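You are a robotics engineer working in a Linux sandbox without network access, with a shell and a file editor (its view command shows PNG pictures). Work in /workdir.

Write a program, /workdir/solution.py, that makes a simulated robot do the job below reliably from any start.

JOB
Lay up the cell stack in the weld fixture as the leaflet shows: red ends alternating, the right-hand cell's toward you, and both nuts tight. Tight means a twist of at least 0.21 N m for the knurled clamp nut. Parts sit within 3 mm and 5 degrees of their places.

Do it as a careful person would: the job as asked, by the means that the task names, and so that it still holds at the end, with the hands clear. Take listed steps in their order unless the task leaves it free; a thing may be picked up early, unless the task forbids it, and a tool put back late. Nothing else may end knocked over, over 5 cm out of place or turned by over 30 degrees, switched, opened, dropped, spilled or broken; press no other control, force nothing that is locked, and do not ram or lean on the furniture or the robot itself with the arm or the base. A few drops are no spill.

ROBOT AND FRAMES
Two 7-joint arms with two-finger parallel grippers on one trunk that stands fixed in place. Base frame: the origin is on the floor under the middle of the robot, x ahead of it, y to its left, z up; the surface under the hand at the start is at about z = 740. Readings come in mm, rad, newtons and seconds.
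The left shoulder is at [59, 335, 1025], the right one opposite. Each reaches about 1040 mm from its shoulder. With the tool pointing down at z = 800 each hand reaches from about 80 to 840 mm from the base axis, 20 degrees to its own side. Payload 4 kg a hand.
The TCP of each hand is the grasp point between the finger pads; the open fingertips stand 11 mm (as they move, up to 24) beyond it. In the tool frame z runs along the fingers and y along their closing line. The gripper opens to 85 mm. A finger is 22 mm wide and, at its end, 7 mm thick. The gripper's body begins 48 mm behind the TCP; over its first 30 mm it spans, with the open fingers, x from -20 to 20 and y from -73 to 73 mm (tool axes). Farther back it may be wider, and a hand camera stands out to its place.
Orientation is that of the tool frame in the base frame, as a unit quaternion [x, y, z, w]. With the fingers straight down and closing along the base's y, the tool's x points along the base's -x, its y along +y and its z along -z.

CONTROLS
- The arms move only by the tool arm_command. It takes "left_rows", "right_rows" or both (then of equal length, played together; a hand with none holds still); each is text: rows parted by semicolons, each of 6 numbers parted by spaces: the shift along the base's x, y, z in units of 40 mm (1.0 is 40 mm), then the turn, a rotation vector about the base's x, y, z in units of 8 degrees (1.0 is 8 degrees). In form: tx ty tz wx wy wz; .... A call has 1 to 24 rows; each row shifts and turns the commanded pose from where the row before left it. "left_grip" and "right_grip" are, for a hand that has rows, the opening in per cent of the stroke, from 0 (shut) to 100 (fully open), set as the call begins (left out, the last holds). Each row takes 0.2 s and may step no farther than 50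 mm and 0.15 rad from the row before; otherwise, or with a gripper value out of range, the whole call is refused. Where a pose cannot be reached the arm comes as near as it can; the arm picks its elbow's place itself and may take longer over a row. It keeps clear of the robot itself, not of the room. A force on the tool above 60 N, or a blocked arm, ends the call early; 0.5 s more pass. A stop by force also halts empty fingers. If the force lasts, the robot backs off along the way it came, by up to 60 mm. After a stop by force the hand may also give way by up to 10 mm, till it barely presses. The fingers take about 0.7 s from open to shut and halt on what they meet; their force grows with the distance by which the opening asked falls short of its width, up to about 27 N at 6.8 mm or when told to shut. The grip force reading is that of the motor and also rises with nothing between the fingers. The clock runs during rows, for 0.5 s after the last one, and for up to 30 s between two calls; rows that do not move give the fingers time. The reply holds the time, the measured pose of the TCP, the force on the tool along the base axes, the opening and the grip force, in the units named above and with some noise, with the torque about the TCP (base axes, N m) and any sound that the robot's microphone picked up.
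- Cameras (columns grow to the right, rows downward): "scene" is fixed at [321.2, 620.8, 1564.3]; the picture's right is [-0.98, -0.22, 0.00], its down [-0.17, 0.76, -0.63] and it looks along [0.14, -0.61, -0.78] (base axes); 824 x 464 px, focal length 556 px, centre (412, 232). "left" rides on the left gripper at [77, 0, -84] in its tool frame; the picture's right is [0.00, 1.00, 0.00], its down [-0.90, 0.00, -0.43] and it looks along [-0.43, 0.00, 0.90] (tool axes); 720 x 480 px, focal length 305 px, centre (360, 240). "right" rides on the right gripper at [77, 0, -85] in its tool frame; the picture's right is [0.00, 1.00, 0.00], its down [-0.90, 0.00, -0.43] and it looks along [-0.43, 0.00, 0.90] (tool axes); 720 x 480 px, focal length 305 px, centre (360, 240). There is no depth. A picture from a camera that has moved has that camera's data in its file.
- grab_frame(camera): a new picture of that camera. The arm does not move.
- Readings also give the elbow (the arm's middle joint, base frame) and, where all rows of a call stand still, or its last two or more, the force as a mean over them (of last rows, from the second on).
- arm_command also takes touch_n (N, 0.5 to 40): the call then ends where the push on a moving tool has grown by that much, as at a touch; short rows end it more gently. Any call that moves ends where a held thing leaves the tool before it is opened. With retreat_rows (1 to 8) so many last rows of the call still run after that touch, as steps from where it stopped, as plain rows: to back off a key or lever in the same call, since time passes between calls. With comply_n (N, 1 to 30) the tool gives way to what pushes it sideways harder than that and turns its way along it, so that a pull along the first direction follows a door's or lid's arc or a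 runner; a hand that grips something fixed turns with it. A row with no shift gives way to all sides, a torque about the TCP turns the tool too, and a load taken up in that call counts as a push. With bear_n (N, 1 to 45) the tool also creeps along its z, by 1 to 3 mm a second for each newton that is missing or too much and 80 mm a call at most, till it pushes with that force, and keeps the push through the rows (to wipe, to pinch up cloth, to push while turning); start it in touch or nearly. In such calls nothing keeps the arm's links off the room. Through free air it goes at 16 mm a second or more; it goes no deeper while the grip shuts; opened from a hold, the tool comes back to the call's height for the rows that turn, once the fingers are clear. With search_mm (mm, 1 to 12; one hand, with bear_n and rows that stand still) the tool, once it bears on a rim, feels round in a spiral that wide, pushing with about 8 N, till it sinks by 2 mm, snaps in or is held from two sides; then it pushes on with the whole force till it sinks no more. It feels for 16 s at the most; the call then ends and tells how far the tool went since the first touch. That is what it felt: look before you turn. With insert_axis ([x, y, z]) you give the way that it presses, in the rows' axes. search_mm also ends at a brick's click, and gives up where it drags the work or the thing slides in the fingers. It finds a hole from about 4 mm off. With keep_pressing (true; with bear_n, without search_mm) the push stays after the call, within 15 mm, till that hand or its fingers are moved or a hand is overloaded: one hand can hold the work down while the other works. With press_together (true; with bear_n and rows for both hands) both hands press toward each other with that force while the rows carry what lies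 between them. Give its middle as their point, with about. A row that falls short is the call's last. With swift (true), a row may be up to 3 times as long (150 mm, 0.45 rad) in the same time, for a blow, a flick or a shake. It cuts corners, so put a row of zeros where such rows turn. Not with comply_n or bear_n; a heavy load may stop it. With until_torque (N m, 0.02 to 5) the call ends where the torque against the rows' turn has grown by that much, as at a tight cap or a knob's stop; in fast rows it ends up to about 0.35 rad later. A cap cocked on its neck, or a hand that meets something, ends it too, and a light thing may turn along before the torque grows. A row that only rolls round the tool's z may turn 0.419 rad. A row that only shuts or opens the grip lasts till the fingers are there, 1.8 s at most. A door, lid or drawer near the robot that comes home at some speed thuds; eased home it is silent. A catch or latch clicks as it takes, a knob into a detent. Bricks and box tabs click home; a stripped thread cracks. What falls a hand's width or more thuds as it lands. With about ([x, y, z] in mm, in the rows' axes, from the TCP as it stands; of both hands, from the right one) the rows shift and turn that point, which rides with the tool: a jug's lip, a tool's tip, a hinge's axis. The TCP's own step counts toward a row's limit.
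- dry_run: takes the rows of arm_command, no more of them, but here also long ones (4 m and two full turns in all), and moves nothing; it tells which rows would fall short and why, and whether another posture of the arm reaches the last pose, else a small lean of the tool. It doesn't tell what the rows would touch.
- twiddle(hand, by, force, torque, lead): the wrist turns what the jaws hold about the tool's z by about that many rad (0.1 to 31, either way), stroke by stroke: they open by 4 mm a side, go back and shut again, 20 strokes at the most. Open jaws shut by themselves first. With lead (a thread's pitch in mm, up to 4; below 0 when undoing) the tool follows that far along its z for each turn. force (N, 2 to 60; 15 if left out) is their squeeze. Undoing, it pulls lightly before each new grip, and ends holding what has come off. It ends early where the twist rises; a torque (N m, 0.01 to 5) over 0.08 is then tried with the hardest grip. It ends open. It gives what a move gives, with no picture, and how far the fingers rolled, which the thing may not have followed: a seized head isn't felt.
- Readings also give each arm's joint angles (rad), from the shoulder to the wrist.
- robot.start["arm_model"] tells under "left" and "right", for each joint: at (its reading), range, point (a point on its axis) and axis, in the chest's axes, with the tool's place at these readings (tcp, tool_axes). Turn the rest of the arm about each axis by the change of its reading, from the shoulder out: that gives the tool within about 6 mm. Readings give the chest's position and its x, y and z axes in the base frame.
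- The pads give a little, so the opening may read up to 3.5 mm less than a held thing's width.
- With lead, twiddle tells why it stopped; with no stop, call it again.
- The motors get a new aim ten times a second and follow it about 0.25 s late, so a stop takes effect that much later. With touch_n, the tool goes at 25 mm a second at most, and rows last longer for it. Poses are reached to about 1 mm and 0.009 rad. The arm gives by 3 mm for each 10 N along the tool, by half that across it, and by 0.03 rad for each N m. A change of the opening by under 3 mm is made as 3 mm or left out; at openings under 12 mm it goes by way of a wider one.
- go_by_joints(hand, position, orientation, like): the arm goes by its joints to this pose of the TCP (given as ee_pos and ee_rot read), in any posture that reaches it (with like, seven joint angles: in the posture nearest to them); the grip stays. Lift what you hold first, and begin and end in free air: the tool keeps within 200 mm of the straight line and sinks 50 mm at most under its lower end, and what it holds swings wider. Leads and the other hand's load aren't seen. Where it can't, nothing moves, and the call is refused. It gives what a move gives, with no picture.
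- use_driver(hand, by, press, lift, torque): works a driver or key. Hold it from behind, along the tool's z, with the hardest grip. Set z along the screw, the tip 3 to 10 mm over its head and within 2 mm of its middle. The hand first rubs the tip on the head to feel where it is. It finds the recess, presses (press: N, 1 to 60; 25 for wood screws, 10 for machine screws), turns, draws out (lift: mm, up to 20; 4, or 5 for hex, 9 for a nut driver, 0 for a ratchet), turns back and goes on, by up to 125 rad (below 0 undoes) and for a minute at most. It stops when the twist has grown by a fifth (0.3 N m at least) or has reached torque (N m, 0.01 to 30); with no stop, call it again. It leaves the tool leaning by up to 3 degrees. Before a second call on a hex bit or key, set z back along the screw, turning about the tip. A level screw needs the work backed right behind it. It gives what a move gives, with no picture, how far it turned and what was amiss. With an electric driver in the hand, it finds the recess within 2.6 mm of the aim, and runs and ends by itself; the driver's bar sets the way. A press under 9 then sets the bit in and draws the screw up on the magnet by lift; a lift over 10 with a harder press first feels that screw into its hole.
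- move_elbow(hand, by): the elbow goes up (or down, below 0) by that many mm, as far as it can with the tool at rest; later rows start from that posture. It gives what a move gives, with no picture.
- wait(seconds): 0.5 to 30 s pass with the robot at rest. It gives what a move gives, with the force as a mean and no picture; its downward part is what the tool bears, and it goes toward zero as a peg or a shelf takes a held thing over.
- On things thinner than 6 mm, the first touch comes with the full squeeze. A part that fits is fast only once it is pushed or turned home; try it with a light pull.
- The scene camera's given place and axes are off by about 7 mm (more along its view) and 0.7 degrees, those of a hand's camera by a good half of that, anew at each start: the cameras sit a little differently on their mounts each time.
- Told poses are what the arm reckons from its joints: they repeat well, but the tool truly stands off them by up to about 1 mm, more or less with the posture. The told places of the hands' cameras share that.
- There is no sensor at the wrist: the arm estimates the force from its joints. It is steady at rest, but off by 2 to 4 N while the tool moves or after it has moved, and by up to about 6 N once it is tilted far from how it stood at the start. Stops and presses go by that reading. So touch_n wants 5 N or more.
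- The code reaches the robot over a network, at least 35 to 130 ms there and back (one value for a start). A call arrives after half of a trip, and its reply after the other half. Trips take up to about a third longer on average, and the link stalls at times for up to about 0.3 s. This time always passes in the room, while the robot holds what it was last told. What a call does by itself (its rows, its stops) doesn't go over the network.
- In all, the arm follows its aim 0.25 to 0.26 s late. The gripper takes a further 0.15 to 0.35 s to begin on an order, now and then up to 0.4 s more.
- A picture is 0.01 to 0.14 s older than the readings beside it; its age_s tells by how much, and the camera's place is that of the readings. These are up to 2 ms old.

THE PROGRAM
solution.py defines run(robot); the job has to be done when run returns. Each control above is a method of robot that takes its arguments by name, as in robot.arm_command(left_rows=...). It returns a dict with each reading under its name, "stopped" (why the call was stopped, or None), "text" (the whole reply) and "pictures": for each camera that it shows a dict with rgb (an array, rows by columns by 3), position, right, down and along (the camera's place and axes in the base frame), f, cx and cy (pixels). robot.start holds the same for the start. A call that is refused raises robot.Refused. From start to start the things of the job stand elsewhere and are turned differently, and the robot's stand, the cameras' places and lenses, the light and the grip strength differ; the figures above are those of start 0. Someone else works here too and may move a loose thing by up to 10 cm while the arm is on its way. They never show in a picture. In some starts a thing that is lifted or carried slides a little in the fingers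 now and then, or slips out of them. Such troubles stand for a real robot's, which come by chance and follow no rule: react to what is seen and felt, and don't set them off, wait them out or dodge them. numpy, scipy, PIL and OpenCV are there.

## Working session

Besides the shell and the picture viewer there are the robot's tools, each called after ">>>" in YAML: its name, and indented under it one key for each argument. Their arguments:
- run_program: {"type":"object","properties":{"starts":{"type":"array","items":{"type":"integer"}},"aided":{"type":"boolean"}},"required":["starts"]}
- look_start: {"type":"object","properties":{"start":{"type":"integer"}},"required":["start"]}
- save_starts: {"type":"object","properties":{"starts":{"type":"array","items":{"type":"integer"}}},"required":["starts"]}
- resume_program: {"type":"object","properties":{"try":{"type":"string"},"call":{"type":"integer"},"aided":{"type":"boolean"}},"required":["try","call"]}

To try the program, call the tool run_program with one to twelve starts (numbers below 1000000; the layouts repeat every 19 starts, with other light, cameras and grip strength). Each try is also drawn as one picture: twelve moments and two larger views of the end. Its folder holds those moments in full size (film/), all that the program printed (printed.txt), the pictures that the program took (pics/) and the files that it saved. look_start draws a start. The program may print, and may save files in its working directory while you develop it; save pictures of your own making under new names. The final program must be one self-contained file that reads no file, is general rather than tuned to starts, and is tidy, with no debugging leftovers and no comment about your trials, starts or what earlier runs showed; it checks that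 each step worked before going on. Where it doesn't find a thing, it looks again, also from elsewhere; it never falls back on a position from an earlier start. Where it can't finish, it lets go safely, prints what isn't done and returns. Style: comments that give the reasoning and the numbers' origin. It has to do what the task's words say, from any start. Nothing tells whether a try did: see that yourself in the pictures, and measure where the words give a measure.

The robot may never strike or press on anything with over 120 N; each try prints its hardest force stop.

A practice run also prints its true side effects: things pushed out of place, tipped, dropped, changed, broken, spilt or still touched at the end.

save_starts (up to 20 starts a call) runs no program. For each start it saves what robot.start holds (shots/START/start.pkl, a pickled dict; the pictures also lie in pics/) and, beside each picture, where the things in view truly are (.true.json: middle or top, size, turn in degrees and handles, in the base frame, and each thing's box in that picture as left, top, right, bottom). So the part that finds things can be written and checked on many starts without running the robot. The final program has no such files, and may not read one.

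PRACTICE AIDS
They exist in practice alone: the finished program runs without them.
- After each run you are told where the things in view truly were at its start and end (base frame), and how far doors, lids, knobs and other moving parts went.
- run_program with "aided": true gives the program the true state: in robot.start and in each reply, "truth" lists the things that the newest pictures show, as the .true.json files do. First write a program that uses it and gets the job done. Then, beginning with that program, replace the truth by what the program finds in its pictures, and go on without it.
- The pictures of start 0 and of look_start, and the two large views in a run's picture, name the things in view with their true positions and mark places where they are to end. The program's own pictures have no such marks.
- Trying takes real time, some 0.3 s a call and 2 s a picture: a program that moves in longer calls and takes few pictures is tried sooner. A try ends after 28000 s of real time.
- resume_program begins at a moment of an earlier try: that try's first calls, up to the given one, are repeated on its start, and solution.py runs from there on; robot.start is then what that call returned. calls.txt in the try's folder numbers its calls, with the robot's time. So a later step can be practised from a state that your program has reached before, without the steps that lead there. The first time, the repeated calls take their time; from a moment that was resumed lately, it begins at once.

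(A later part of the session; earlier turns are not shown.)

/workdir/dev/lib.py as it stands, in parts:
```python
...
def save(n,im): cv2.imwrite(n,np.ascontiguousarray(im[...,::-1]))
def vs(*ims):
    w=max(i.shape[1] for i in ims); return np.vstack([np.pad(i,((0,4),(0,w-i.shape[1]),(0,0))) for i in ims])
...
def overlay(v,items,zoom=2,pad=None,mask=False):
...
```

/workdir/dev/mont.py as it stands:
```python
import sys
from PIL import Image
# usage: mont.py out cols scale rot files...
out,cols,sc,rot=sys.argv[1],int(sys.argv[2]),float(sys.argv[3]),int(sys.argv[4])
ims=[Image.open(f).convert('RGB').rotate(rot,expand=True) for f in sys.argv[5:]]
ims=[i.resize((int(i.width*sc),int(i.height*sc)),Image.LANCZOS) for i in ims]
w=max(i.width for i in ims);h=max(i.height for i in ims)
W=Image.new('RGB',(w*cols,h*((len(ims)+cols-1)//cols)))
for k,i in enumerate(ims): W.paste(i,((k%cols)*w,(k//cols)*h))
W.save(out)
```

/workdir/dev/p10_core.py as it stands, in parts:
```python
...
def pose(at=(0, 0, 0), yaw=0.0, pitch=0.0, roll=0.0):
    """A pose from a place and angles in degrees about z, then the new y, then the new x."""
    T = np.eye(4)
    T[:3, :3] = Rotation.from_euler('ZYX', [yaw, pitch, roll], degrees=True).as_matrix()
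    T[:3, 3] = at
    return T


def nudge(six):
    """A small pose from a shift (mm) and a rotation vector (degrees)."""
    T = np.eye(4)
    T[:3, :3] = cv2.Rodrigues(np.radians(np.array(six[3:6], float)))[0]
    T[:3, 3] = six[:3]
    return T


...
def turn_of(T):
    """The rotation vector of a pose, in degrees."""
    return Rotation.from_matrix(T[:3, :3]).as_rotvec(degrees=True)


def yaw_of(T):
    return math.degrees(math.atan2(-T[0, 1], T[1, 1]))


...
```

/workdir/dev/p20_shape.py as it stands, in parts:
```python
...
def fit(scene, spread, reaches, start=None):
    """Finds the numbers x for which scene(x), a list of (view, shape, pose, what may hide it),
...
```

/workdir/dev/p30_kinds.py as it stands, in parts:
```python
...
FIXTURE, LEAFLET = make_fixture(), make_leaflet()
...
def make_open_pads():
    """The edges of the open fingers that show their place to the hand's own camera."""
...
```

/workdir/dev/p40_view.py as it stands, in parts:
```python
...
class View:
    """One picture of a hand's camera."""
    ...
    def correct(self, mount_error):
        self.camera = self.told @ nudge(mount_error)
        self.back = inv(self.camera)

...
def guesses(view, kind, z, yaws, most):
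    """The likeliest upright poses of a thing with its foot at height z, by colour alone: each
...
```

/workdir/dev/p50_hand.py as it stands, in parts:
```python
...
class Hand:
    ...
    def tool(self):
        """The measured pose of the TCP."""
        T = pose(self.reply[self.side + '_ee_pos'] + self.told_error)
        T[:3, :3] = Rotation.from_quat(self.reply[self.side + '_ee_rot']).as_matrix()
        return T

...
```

>>> run_program:
  starts: [2,9,15,8]

```text
start 2: the program ran to its end; ended at 56 s after 51 calls; force stops 0; side effects: none; picture: runs/006_start2/film.png
truly, at the start (base frame, mm): prismatic cell middle [600.0, 392.0, 787.0], turned -77.0 degrees; prismatic cell middle [682.0, 234.0, 793.0], turned -90.0 degrees; prismatic cell middle [682.0, 176.0, 793.0], turned -90.0 degrees; prismatic cell middle [667.0, 74.0, 787.0], turned -90.0 degrees; pressure plate middle [692.0, -245.0, 788.0], turned -90.0 degrees; pressure plate middle [692.0, -405.0, 788.0], turned -90.0 degrees; insulating separator middle [692.0, -283.0, 786.0], turned -90.0 degrees; insulating separator middle [692.0, -326.0, 786.0], turned -90.0 degrees; insulating separator middle [692.0, -363.0, 786.0], turned -90.0 degrees; busbar carrier middle [495.0, -438.0, 753.0], turned -102.0 degrees; bridge busbar middle [524.0, 96.0, 750.0], turned -120.0 degrees; bridge busbar middle [466.0, 41.0, 750.0], turned 85.0 degrees; bridge busbar middle [786.0, -96.0, 750.0], turned 145.0 degrees; black pole lug middle [497.0, 201.0, 751.0], turned -24.0 degrees; red pole lug middle [455.0, 125.0, 751.0], turned -40.0 degrees; knurled clamp nut middle [515.0, -36.0, 748.0], turned -140.0 degrees
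truly, at the end (base frame, mm): prismatic cell middle [600.0, 392.0, 787.0], turned -77.0 degrees; prismatic cell middle [682.0, 234.0, 793.0], turned -90.0 degrees; prismatic cell middle [682.0, 176.0, 793.0], turned -90.0 degrees; prismatic cell middle [667.0, 74.0, 787.0], turned -90.0 degrees; pressure plate middle [692.0, -245.0, 788.0], turned -90.0 degrees; pressure plate middle [692.0, -405.0, 788.0], turned -90.0 degrees; insulating separator middle [692.0, -283.0, 786.0], turned -90.0 degrees; insulating separator middle [692.0, -326.0, 786.0], turned -90.0 degrees; insulating separator middle [692.0, -363.0, 786.0], turned -90.0 degrees; busbar carrier middle [495.0, -438.0, 753.0], turned -102.0 degrees; bridge busbar middle [524.0, 96.0, 750.0], turned -120.0 degrees; bridge busbar middle [466.0, 41.0, 750.0], turned 85.0 degrees; bridge busbar middle [786.0, -96.0, 750.0], turned 145.0 degrees; black pole lug middle [497.0, 201.0, 751.0], turned -24.0 degrees; red pole lug middle [455.0, 125.0, 751.0], turned -40.0 degrees; knurled clamp nut middle [515.0, -36.0, 748.0], turned -140.0 degrees
[643.1 -66.3 740. ]
front right [ 538.  -130.2  965.6    0.7    8.    -5. ] [-0.12, 0.91, -1.14, 1.18, 0.68, 1.58, 2.18] slack 109
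front right [ 538.  -360.2  965.6    0.7    8.    -5. ] [-0.63, 0.87, -1.21, 1.32, 0.72, 1.58, 2.54] slack 142
rack right [ 701.1 -337.9  995.5   -0.    -0.    -5. ] [-0.25, 1.05, -1.08, 0.59, 0.89, 1.77, 2.78] slack 19
cal right [610.  -63.4 968.2  -1.3 -14.9  -5. ] [0.04, 0.85, -1.06, 1.24, 0.97, 1.33, 1.98] slack 121
cal right [643.1 -90.5 945.5  -0.   -0.  -90. ] [0.12, 0.98, -0.83, 0.83, 0.66, 1.53, 0.88] slack 46
cal right [ 560.7  -66.3  924.3    0.   -20.  -180. ] [0.33, 0.57, -0.4, 1.61, 0.59, 0.8, -1.02] slack 205
back right [ 663.9  -66.3  952.8    0.   -22.  -180. ] [0.27, 0.71, -0.42, 1.25, 0.58, 0.95, -0.83] slack 122
back right [ 663.9 -326.3  952.8    0.   -22.  -180. ] [-0.34, 0.59, -0.55, 1.52, 0.47, 0.76, -0.36] slack 186
front left [538.  107.7 965.6  -0.7   8.    5. ] [0.22, 0.7, -0.35, 1.16, 0.14, 1.44, 2.52] slack 101
front left [538.  337.7 965.6  -0.7   8.    5. ] [-0.22, 0.59, -0.32, 1.35, 0.16, 1.37, 2.94] slack 143
rack left [701.1 205.3 995.5   0.   -0.    5. ] [0.12, 0.96, -0.29, 0.51, 0.24, 1.69, 2.79] slack 8
cal left [610.  -69.2 968.2   1.3 -14.9   5. ] [0.63, 0.84, -0.2, 0.87, 0.36, 1.28, 2.22] slack 49
cal left [643.1 -42.1 945.5  -1.6  -2.5  90. ] [0.56, 1.04, -0.04, 0.48, 0.03, 1.57, 1.0] slack 3
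cal left [560.7 -66.3 924.3  -0.  -20.  180. ] [1.02, 0.73, 0.44, 1.3, -0.08, 0.9, -0.68] slack 125
back left [663.9 133.7 952.8  -0.  -22.  180. ] [0.58, 0.62, 0.35, 1.4, -0.12, 0.78, -0.26] slack 149
back left [663.9 333.7 952.8  -0.  -22.  180. ] [0.15, 0.53, 0.26, 1.54, -0.23, 0.71, 0.2] slack 186

start 9: the program ran to its end; ended at 61 s after 51 calls; force stops 0; side effects: none; picture: runs/006_start9/film.png
truly, at the start (base frame, mm): prismatic cell middle [664.0, 457.0, 753.0], turned 122.0 degrees; prismatic cell middle [632.0, 284.0, 793.0], turned -90.0 degrees; prismatic cell middle [632.0, 226.0, 793.0], turned -90.0 degrees; prismatic cell middle [675.0, 118.0, 787.0], turned -90.0 degrees; pressure plate middle [642.0, -195.0, 788.0], turned -90.0 degrees; pressure plate middle [642.0, -355.0, 788.0], turned -90.0 degrees; insulating separator middle [642.0, -234.0, 786.0], turned -90.0 degrees; insulating separator middle [642.0, -276.0, 786.0], turned -90.0 degrees; insulating separator middle [642.0, -314.0, 786.0], turned -90.0 degrees; busbar carrier middle [461.0, -317.0, 753.0], turned -93.0 degrees; bridge busbar middle [426.0, 340.0, 750.0], turned -16.0 degrees; bridge busbar middle [420.0, 119.0, 750.0], turned 86.0 degrees; bridge busbar middle [396.0, 4.0, 750.0], turned 94.0 degrees; black pole lug middle [438.0, 214.0, 751.0], turned 68.0 degrees; red pole lug middle [424.0, -150.0, 751.0], turned 91.0 degrees; knurled clamp nut middle [483.0, -58.0, 748.0], turned 60.0 degrees
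truly, at the end (base frame, mm): prismatic cell middle [664.0, 457.0, 753.0], turned 122.0 degrees; prismatic cell middle [632.0, 284.0, 793.0], turned -90.0 degrees; prismatic cell middle [632.0, 226.0, 793.0], turned -90.0 degrees; prismatic cell middle [675.0, 118.0, 787.0], turned -90.0 degrees; pressure plate middle [642.0, -195.0, 788.0], turned -90.0 degrees; pressure plate middle [642.0, -355.0, 788.0], turned -90.0 degrees; insulating separator middle [642.0, -234.0, 786.0], turned -90.0 degrees; insulating separator middle [642.0, -276.0, 786.0], turned -90.0 degrees; insulating separator middle [642.0, -314.0, 786.0], turned -90.0 degrees; busbar carrier middle [461.0, -317.0, 753.0], turned -93.0 degrees; bridge busbar middle [426.0, 340.0, 750.0], turned -16.0 degrees; bridge busbar middle [420.0, 119.0, 750.0], turned 86.0 degrees; bridge busbar middle [396.0, 4.0, 750.0], turned 94.0 degrees; black pole lug middle [438.0, 214.0, 751.0], turned 68.0 degrees; red pole lug middle [424.0, -150.0, 751.0], turned 91.0 degrees; knurled clamp nut middle [483.0, -58.0, 748.0], turned 60.0 degrees
[591.7 -19.6 740. ]
front right [486.6 -83.5 965.6   0.7   8.   -5. ] [-0.0, 0.78, -0.98, 1.3, 0.52, 1.46, 2.13] slack 134
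front right [ 486.6 -313.5  965.6    0.7    8.    -5. ] [-0.59, 0.69, -1.07, 1.53, 0.53, 1.4, 2.52] slack 188
rack right [ 649.8 -291.2  995.5   -0.    -0.    -5. ] [-0.28, 0.88, -0.94, 0.93, 0.67, 1.59, 2.62] slack 65
cal right [558.7 -16.7 968.2  -1.3 -14.9  -5. ] [0.21, 0.74, -0.86, 1.32, 0.81, 1.23, 1.91] slack 136
cal right [591.7 -43.8 945.5  -0.   -0.  -90. ] [0.25, 0.86, -0.6, 0.98, 0.45, 1.41, 0.83] slack 71
cal right [ 509.3  -19.6  924.3    0.   -20.  -180. ] [0.65, 0.51, -0.12, 1.66, 0.43, 0.76, -1.02] slack 216
back right [ 612.5  -19.6  952.8    0.   -22.  -180. ] [0.54, 0.64, -0.13, 1.34, 0.38, 0.89, -0.83] slack 139
back right [ 612.5 -279.6  952.8    0.   -22.  -180. ] [-0.06, 0.44, -0.24, 1.7, 0.25, 0.65, -0.31] slack 229
front left [486.6 154.4 965.6  -0.7   8.    5. ] [0.12, 0.56, -0.38, 1.42, 0.13, 1.32, 2.56] slack 160
front left [486.6 384.4 965.6  -0.7   8.    5. ] [-0.39, 0.5, -0.4, 1.52, 0.18, 1.3, 3.01] slack 186
rack left [649.8 252.  995.5   0.   -0.    5. ] [-0.02, 0.77, -0.38, 0.92, 0.27, 1.49, 2.77] slack 61
cal left [558.7 -22.5 968.2   1.3 -14.9   5. ] [0.55, 0.67, -0.3, 1.21, 0.43, 1.14, 2.12] slack 114
cal left [591.7   4.6 945.5   0.   -0.   90. ] [0.52, 0.84, -0.07, 0.89, 0.05, 1.41, 1.0] slack 52
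cal left [509.3 -19.6 924.3  -0.  -20.  180. ] [1.08, 0.58, 0.46, 1.58, -0.03, 0.76, -0.7] slack 190
back left [612.5 180.4 952.8  -0.  -22.  180. ] [0.57, 0.48, 0.36, 1.64, -0.1, 0.68, -0.21] slack 209
back left [612.5 380.4 952.8  -0.  -22.  180. ] [0.06, 0.43, 0.25, 1.71, -0.27, 0.65, 0.34] slack 230

start 15: the program ran to its end; ended at 56 s after 51 calls; force stops 0; side effects: none; picture: runs/006_start15/film.png
truly, at the start (base frame, mm): prismatic cell middle [510.0, 474.0, 791.0], turned -15.0 degrees; prismatic cell middle [482.0, 334.0, 793.0], turned -90.0 degrees; prismatic cell middle [482.0, 276.0, 793.0], turned -90.0 degrees; prismatic cell middle [482.0, 218.0, 793.0], turned -90.0 degrees; pressure plate middle [492.0, -145.0, 788.0], turned -90.0 degrees; pressure plate middle [492.0, -305.0, 788.0], turned -90.0 degrees; insulating separator middle [492.0, -184.0, 786.0], turned -90.0 degrees; insulating separator middle [492.0, -226.0, 786.0], turned -90.0 degrees; insulating separator middle [492.0, -264.0, 786.0], turned -90.0 degrees; busbar carrier middle [312.0, -161.0, 753.0], turned 94.0 degrees; bridge busbar middle [332.0, 370.0, 750.0], turned -1.0 degrees; bridge busbar middle [274.0, 140.0, 750.0], turned 134.0 degrees; bridge busbar middle [291.0, 248.0, 750.0], turned 113.0 degrees; black pole lug middle [590.0, 94.0, 751.0], turned 86.0 degrees; red pole lug middle [359.0, 297.0, 751.0], turned -10.0 degrees; knurled clamp nut middle [326.0, 46.0, 748.0], turned -22.0 degrees
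truly, at the end (base frame, mm): prismatic cell middle [510.0, 474.0, 791.0], turned -15.0 degrees; prismatic cell middle [482.0, 334.0, 793.0], turned -90.0 degrees; prismatic cell middle [482.0, 276.0, 793.0], turned -90.0 degrees; prismatic cell middle [482.0, 218.0, 793.0], turned -90.0 degrees; pressure plate middle [492.0, -145.0, 788.0], turned -90.0 degrees; pressure plate middle [492.0, -305.0, 788.0], turned -90.0 degrees; insulating separator middle [492.0, -184.0, 786.0], turned -90.0 degrees; insulating separator middle [492.0, -226.0, 786.0], turned -90.0 degrees; insulating separator middle [492.0, -264.0, 786.0], turned -90.0 degrees; busbar carrier middle [312.0, -161.0, 753.0], turned 94.0 degrees; bridge busbar middle [332.0, 370.0, 750.0], turned -1.0 degrees; bridge busbar middle [274.0, 140.0, 750.0], turned 134.0 degrees; bridge busbar middle [291.0, 248.0, 750.0], turned 113.0 degrees; black pole lug middle [590.0, 94.0, 751.0], turned 86.0 degrees; red pole lug middle [359.0, 297.0, 751.0], turned -10.0 degrees; knurled clamp nut middle [326.0, 46.0, 748.0], turned -22.0 degrees
[449.9  40.9 740. ]
front right [344.8 -23.  965.6   0.7   8.   -5. ] [0.71, 0.4, -0.04, 1.63, -0.09, 1.21, 2.34] slack 206
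front right [ 344.8 -253.   965.6    0.7    8.    -5. ] [0.3, 0.16, 0.1, 1.97, -0.06, 1.14, 2.88] slack 301
rack right [ 508.  -230.7  995.5   -0.    -0.    -5. ] [0.31, 0.4, 0.14, 1.52, -0.06, 1.23, 2.9] slack 181
cal right [416.8  43.8 968.2  -1.3 -14.9  -5. ] [1.01, 0.46, 0.11, 1.56, 0.2, 1.0, 2.04] slack 186
cal right [449.9  16.7 945.5  -0.   -0.  -90. ] [0.95, 0.6, 0.39, 1.39, -0.23, 1.2, 1.03] slack 146
cal right [ 367.5   40.9  924.3    0.   -20.  -180. ] [1.72, 0.57, 0.99, 1.83, -0.3, 0.76, -0.68] slack 253
back right [ 470.7   40.9  952.8    0.   -22.  -180. ] [1.46, 0.62, 0.92, 1.61, -0.31, 0.84, -0.54] slack 196
back right [ 470.7 -219.1  952.8    0.   -22.  -180. ] [1.18, 0.23, 0.99, 2.11, -0.21, 0.53, -0.08] slack 337
front left [344.8 214.9 965.6  -0.7   8.    5. ] [-0.61, 0.52, -1.34, 1.91, 0.43, 1.24, 2.16] slack 293
front left [344.8 444.9 965.6  -0.7   8.    5. ] [-1.31, 0.63, -1.47, 1.9, 0.6, 1.37, 2.69] slack 293
rack left [508.  312.5 995.5   0.   -0.    5. ] [-0.66, 0.69, -1.25, 1.53, 0.66, 1.4, 2.42] slack 190
cal left [416.8  38.  968.2   1.3 -14.9   5. ] [0.11, 0.56, -1.08, 1.74, 0.81, 1.16, 1.6] slack 242
cal left [449.9  65.1 945.5   0.   -0.   90. ] [0.12, 0.6, -0.76, 1.55, 0.43, 1.18, 0.6] slack 192
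cal left [367.5  40.9 924.3  -0.  -20.  180. ] [0.75, 0.31, -0.25, 2.01, 0.57, 0.72, -1.4] slack 315
back left [470.7 240.9 952.8  -0.  -22.  180. ] [0.12, 0.17, -0.18, 2.09, 0.27, 0.53, -0.5] slack 343
back left [470.7 440.9 952.8  -0.  -22.  180. ] [-0.51, 0.18, -0.16, 2.08, -0.21, 0.54, 0.52] slack 339

start 8: the program ran to its end; ended at 60 s after 51 calls; force stops 0; side effects: none; picture: runs/006_start8/film.png
truly, at the start (base frame, mm): prismatic cell middle [877.0, 253.0, 787.0], turned 88.0 degrees; prismatic cell middle [682.0, 234.0, 793.0], turned -90.0 degrees; prismatic cell middle [682.0, 176.0, 793.0], turned -90.0 degrees; prismatic cell middle [682.0, 118.0, 793.0], turned -90.0 degrees; pressure plate middle [692.0, -245.0, 788.0], turned -90.0 degrees; pressure plate middle [692.0, -405.0, 788.0], turned -90.0 degrees; insulating separator middle [692.0, -283.0, 786.0], turned -90.0 degrees; insulating separator middle [692.0, -326.0, 786.0], turned -90.0 degrees; insulating separator middle [692.0, -363.0, 786.0], turned -90.0 degrees; busbar carrier middle [501.0, -356.0, 753.0], turned 87.0 degrees; bridge busbar middle [486.0, 121.0, 750.0], turned 39.0 degrees; bridge busbar middle [768.0, 57.0, 750.0], turned -110.0 degrees; bridge busbar middle [489.0, -81.0, 750.0], turned -24.0 degrees; black pole lug middle [546.0, 97.0, 751.0], turned 38.0 degrees; red pole lug middle [427.0, 181.0, 751.0], turned -84.0 degrees; knurled clamp nut middle [476.0, 48.0, 748.0], turned -4.0 degrees
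truly, at the end (base frame, mm): prismatic cell middle [877.0, 253.0, 787.0], turned 88.0 degrees; prismatic cell middle [682.0, 234.0, 793.0], turned -90.0 degrees; prismatic cell middle [682.0, 176.0, 793.0], turned -90.0 degrees; prismatic cell middle [682.0, 118.0, 793.0], turned -90.0 degrees; pressure plate middle [692.0, -245.0, 788.0], turned -90.0 degrees; pressure plate middle [692.0, -405.0, 788.0], turned -90.0 degrees; insulating separator middle [692.0, -283.0, 786.0], turned -90.0 degrees; insulating separator middle [692.0, -326.0, 786.0], turned -90.0 degrees; insulating separator middle [692.0, -363.0, 786.0], turned -90.0 degrees; busbar carrier middle [501.0, -356.0, 753.0], turned 87.0 degrees; bridge busbar middle [486.0, 121.0, 750.0], turned 39.0 degrees; bridge busbar middle [768.0, 57.0, 750.0], turned -110.0 degrees; bridge busbar middle [489.0, -81.0, 750.0], turned -24.0 degrees; black pole lug middle [546.0, 97.0, 751.0], turned 38.0 degrees; red pole lug middle [427.0, 181.0, 751.0], turned -84.0 degrees; knurled clamp nut middle [476.0, 48.0, 748.0], turned -4.0 degrees
[649.7 -64.7 740. ]
front right [ 544.6 -128.7  965.6    0.7    8.    -5. ] [-0.07, 0.86, -0.97, 1.15, 0.57, 1.54, 2.26] slack 102
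front right [ 544.6 -358.7  965.6    0.7    8.    -5. ] [-0.56, 0.8, -1.02, 1.3, 0.6, 1.52, 2.64] slack 136
rack right [ 707.7 -336.3  995.5   -0.    -0.    -5. ] [-0.2, 1.02, -0.89, 0.54, 0.74, 1.74, 2.83] slack 13
cal right [616.6 -61.8 968.2  -1.3 -14.9  -5. ] [0.1, 0.8, -0.89, 1.22, 0.84, 1.26, 2.06] slack 116
cal right [649.7 -88.9 945.5  -0.   -0.  -90. ] [0.19, 0.95, -0.61, 0.79, 0.48, 1.51, 0.96] slack 40
cal right [ 567.3  -64.7  924.3    0.   -20.  -180. ] [0.47, 0.55, -0.17, 1.59, 0.42, 0.76, -0.87] slack 199
back right [ 670.5  -64.7  952.8    0.   -22.  -180. ] [0.38, 0.7, -0.22, 1.23, 0.41, 0.92, -0.71] slack 116
back right [ 670.5 -324.7  952.8    0.   -22.  -180. ] [-0.2, 0.57, -0.34, 1.5, 0.3, 0.73, -0.23] slack 180
front left [544.6 109.2 965.6  -0.7   8.    5. ] [0.22, 0.72, -0.36, 1.13, 0.16, 1.45, 2.52] slack 96
front left [544.6 339.2 965.6  -0.7   8.    5. ] [-0.22, 0.61, -0.34, 1.32, 0.18, 1.38, 2.93] slack 137
rack left [707.7 206.9 995.5   0.   -0.    5. ] [0.13, 1.0, -0.3, 0.44, 0.26, 1.72, 2.8] slack 2
cal left [616.6 -67.6 968.2   1.3 -14.9   5. ] [0.62, 0.85, -0.21, 0.85, 0.36, 1.28, 2.23] slack 46
cal left [649.7 -40.5 945.5  -2.1  -3.4  90. ] [0.55, 1.03, -0.05, 0.5, 0.04, 1.54, 1.0] slack 4
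cal left [567.3 -64.7 924.3  -0.  -20.  180. ] [1.0, 0.73, 0.43, 1.29, -0.07, 0.9, -0.68] slack 122
back left [670.5 135.3 952.8  -0.  -22.  180. ] [0.56, 0.63, 0.34, 1.38, -0.11, 0.79, -0.26] slack 144
back left [670.5 335.3 952.8  -0.  -22.  180. ] [0.12, 0.54, 0.22, 1.52, -0.2, 0.72, 0.18] slack 180
```

```bash
cd /workdir && ls runs/006_start2/pics | head -5; python3 dev/mont.py v/m.png 4 0.66 180 $(ls runs/006_start2/pics/*.png | tail -16)
```

```text
000_left.json
000_left.png
000_right.json
000_right.png
000_scene.json
```

View /workdir/v/m.png

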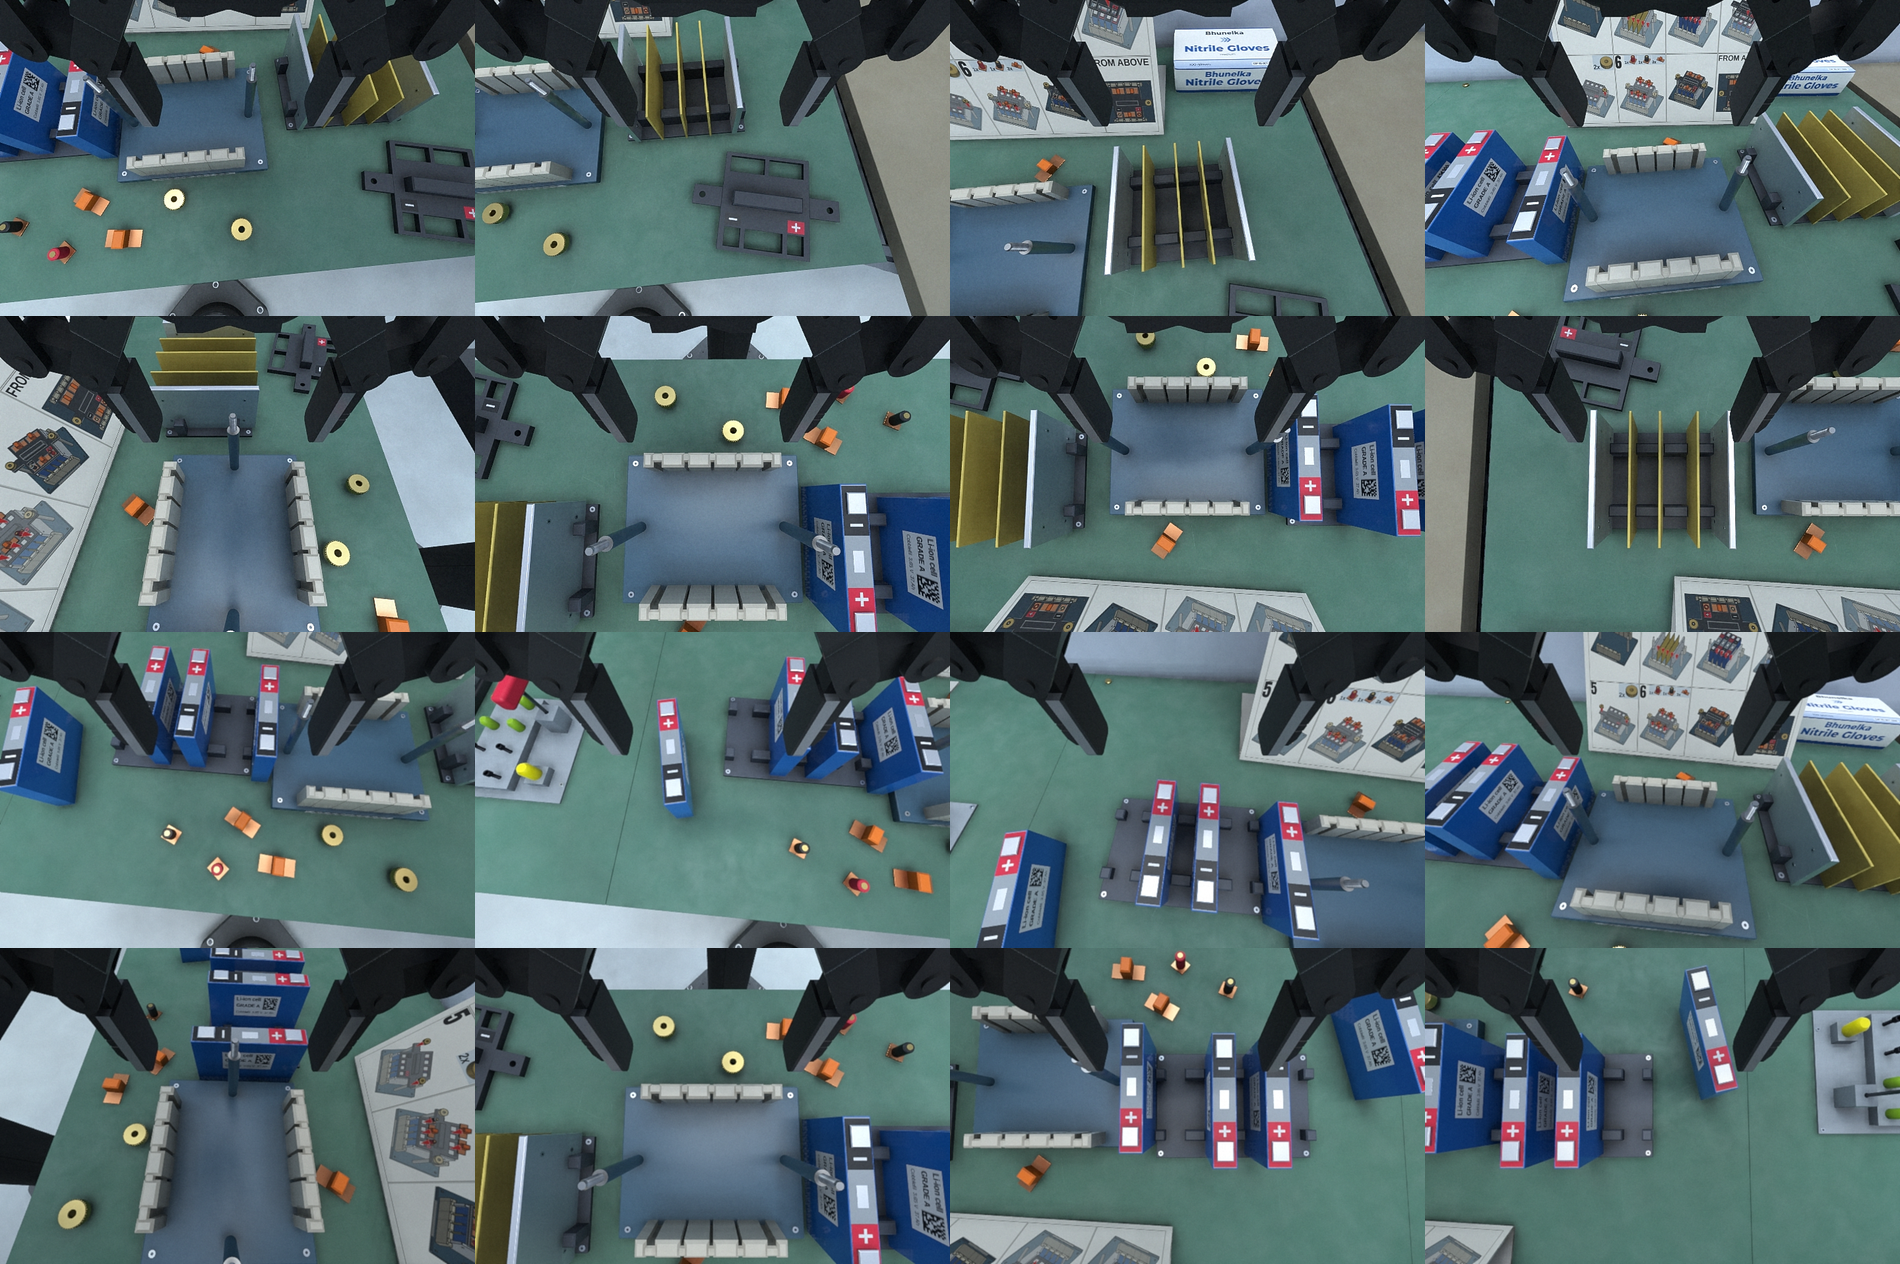

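```bash
cd /workdir/dev && cat > t11.py <<'E'
from lib import *
import sys
PADS=make_open_pads()
def load(run): return pickle.load(open(f'../runs/{run}/data.pkl','rb'))
def calib(data,side,verbose=True):
    V=[View(d['pic'],side,85,np.zeros(6),np.zeros(3)) for d in data if d['hand']==side and d['tag']=='cal']
    G=[guesses(v,FIXTURE,740,np.arange(-20,21,4),1) for v in V]
    P=[g[0][1] for g in G if g]
    F0=pose(np.mean([p[:3,3] for p in P],0),np.mean([yaw_of(p) for p in P]))
    def scene(x):
        for v in V: v.correct(x[:6])
        return [(v,FIXTURE,F0@nudge(x[6:12]),()) for v in V]
    sp=[4,4,6,.5,.5,.5,6,6,1,.1,.1,3]
    x,met=fit(scene,sp,(14,8,4,2))
    F=F0@nudge(x[6:])
    y,m2=fit(lambda y:[(v,PADS,v.tool@pose(y),()) for v in V],(1.5,1.5,1.5),(6,3,2))
    def scene2(x):
        for v in V: v.correct(x[:6]); v.f=305.1*(1+x[12]/100)
        return [(v,FIXTURE,F0@nudge(x[6:12]),()) for v in V]
    x2,met2=fit(scene2,sp+[1],(3,2),np.r_[x,0]); scene2(np.r_[x,0])
    if verbose: print(side,[round(g[0][0],2) for g in G if g],'K',x[:6],'F',F[:3,3],turn_of(F),'d',x[6:9],np.array([m.mean() for m in met]),'pads',y,np.array([m.mean() for m in m2]),'f%.2f'%x2[12])
    return x[:6],y,F,V
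if __name__=='__main__':
  ims=[]
  for r in sys.argv[1:]:
    data=load(r); print(r)
    for s in('right','left'):
        K,y,F,V=calib(data,s)
        ims.append(overlay(V[1],[(FIXTURE,F,()),(PADS,V[1].tool@pose(y),())],2,mask=False))
  save('../v/m.png',vs(ims[1][:700],ims[2][:700]))
E
time python3 t11.py 006_start2 006_start9 006_start15 006_start8
```

```text
006_start2
right [np.float64(0.96), np.float64(0.84), np.float64(0.96)] K [-2.75  2.45  1.46  0.08  0.14  0.11] F [647.71 -66.32 739.29] [-0.   -0.01  0.02] d [-0.28 -0.84 -0.71] [0.69 0.74 0.72] pads [ 0.38  0.02 -0.19] [0.84 0.83 0.82] f0.09
left [np.float64(0.96), np.float64(0.85), np.float64(0.98)] K [-3.14  0.95  9.25 -0.15  0.07 -0.04] F [647.93 -64.98 739.54] [0.   0.03 0.02] d [ 1.12  2.54 -0.46] [0.66 0.67 0.64] pads [0. 0. 0.] [nan nan nan] f0.34
006_start9
right [np.float64(0.93), np.float64(0.79), np.float64(0.99)] K [-2.4   1.24 -9.   -0.29 -0.15 -0.13] F [597.74 -14.52 739.66] [-0.02 -0.01 -0.11] d [ 0.44  0.6  -0.34] [0.68 0.73 0.71] pads [ 0.37 -0.2   0.28] [0.84 0.75 0.85] f0.05
left [np.float64(0.97), np.float64(0.85), np.float64(0.99)] K [-1.49  0.55  0.06 -0.06  0.21  0.27] F [596.67 -14.64 741.95] [-0.02 -0.04 -0.02] d [0.5  1.52 1.95] [0.69 0.72 0.72] pads [0. 0. 0.] [nan nan nan] f0.13
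006_start15
right [np.float64(0.95), np.float64(0.83), np.float64(0.97)] K [ -0.52   1.3  -10.59  -0.02  -0.24  -0.49] F [446.95  33.98 740.07] [-0.07  0.01 -0.15] d [ 0.28 -0.09  0.07] [0.71 0.74 0.73] pads [ 0.69  0.08 -0.86] [0.76 0.83 0.83] f-0.02
left [np.float64(0.96), np.float64(0.85), np.float64(0.99)] K [-1.6  -0.66 -2.14 -0.06 -0.17  0.09] F [446.7   35.61 740.37] [-0.03  0.15  0.11] d [ 0.78 -0.7   0.37] [0.72 0.75 0.75] pads [ 0.01 -0.16 -0.06] [0.79 0.83 0.85] f-0.06
006_start8
right [np.float64(0.96), np.float64(0.85), np.float64(0.99)] K [-0.22 -2.61  0.18  0.09  0.06  0.03] F [646.8  -64.86 739.81] [-0.01 -0.06 -0.09] d [ 0.26  0.05 -0.19] [0.65 0.69 0.7 ] pads [0. 0. 0.] [nan nan nan] f-0.11
left [np.float64(0.96), np.float64(0.99), np.float64(0.97)] K [-0.29 -4.51 -9.07 -0.17 -0.04 -0.04] F [646.24 -66.82 740.83] [-0.11  0.02 -0.09] d [ 1.13 -1.81  0.83] [0.67 0.71 0.72] pads [ 0.75 -0.02 -0.34] [0.8  0.81 0.84] f-0.16/workdir/dev/t11.py:21: RuntimeWarning: Mean of empty slice.
  if verbose: print(side,[round(g[0][0],2) for g in G if g],'K',x[:6],'F',F[:3,3],turn_of(F),'d',x[6:9],np.array([m.mean() for m in met]),'pads',y,np.array([m.mean() for m in m2]),'f%.2f'%x2[12])
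numpy/_core/_methods.py:144: RuntimeWarning: invalid value encountered in scalar divide
  ret = ret.dtype.type(ret / rcount)

real	0m11.431s
user	0m14.158s
sys	0m0.283s
```

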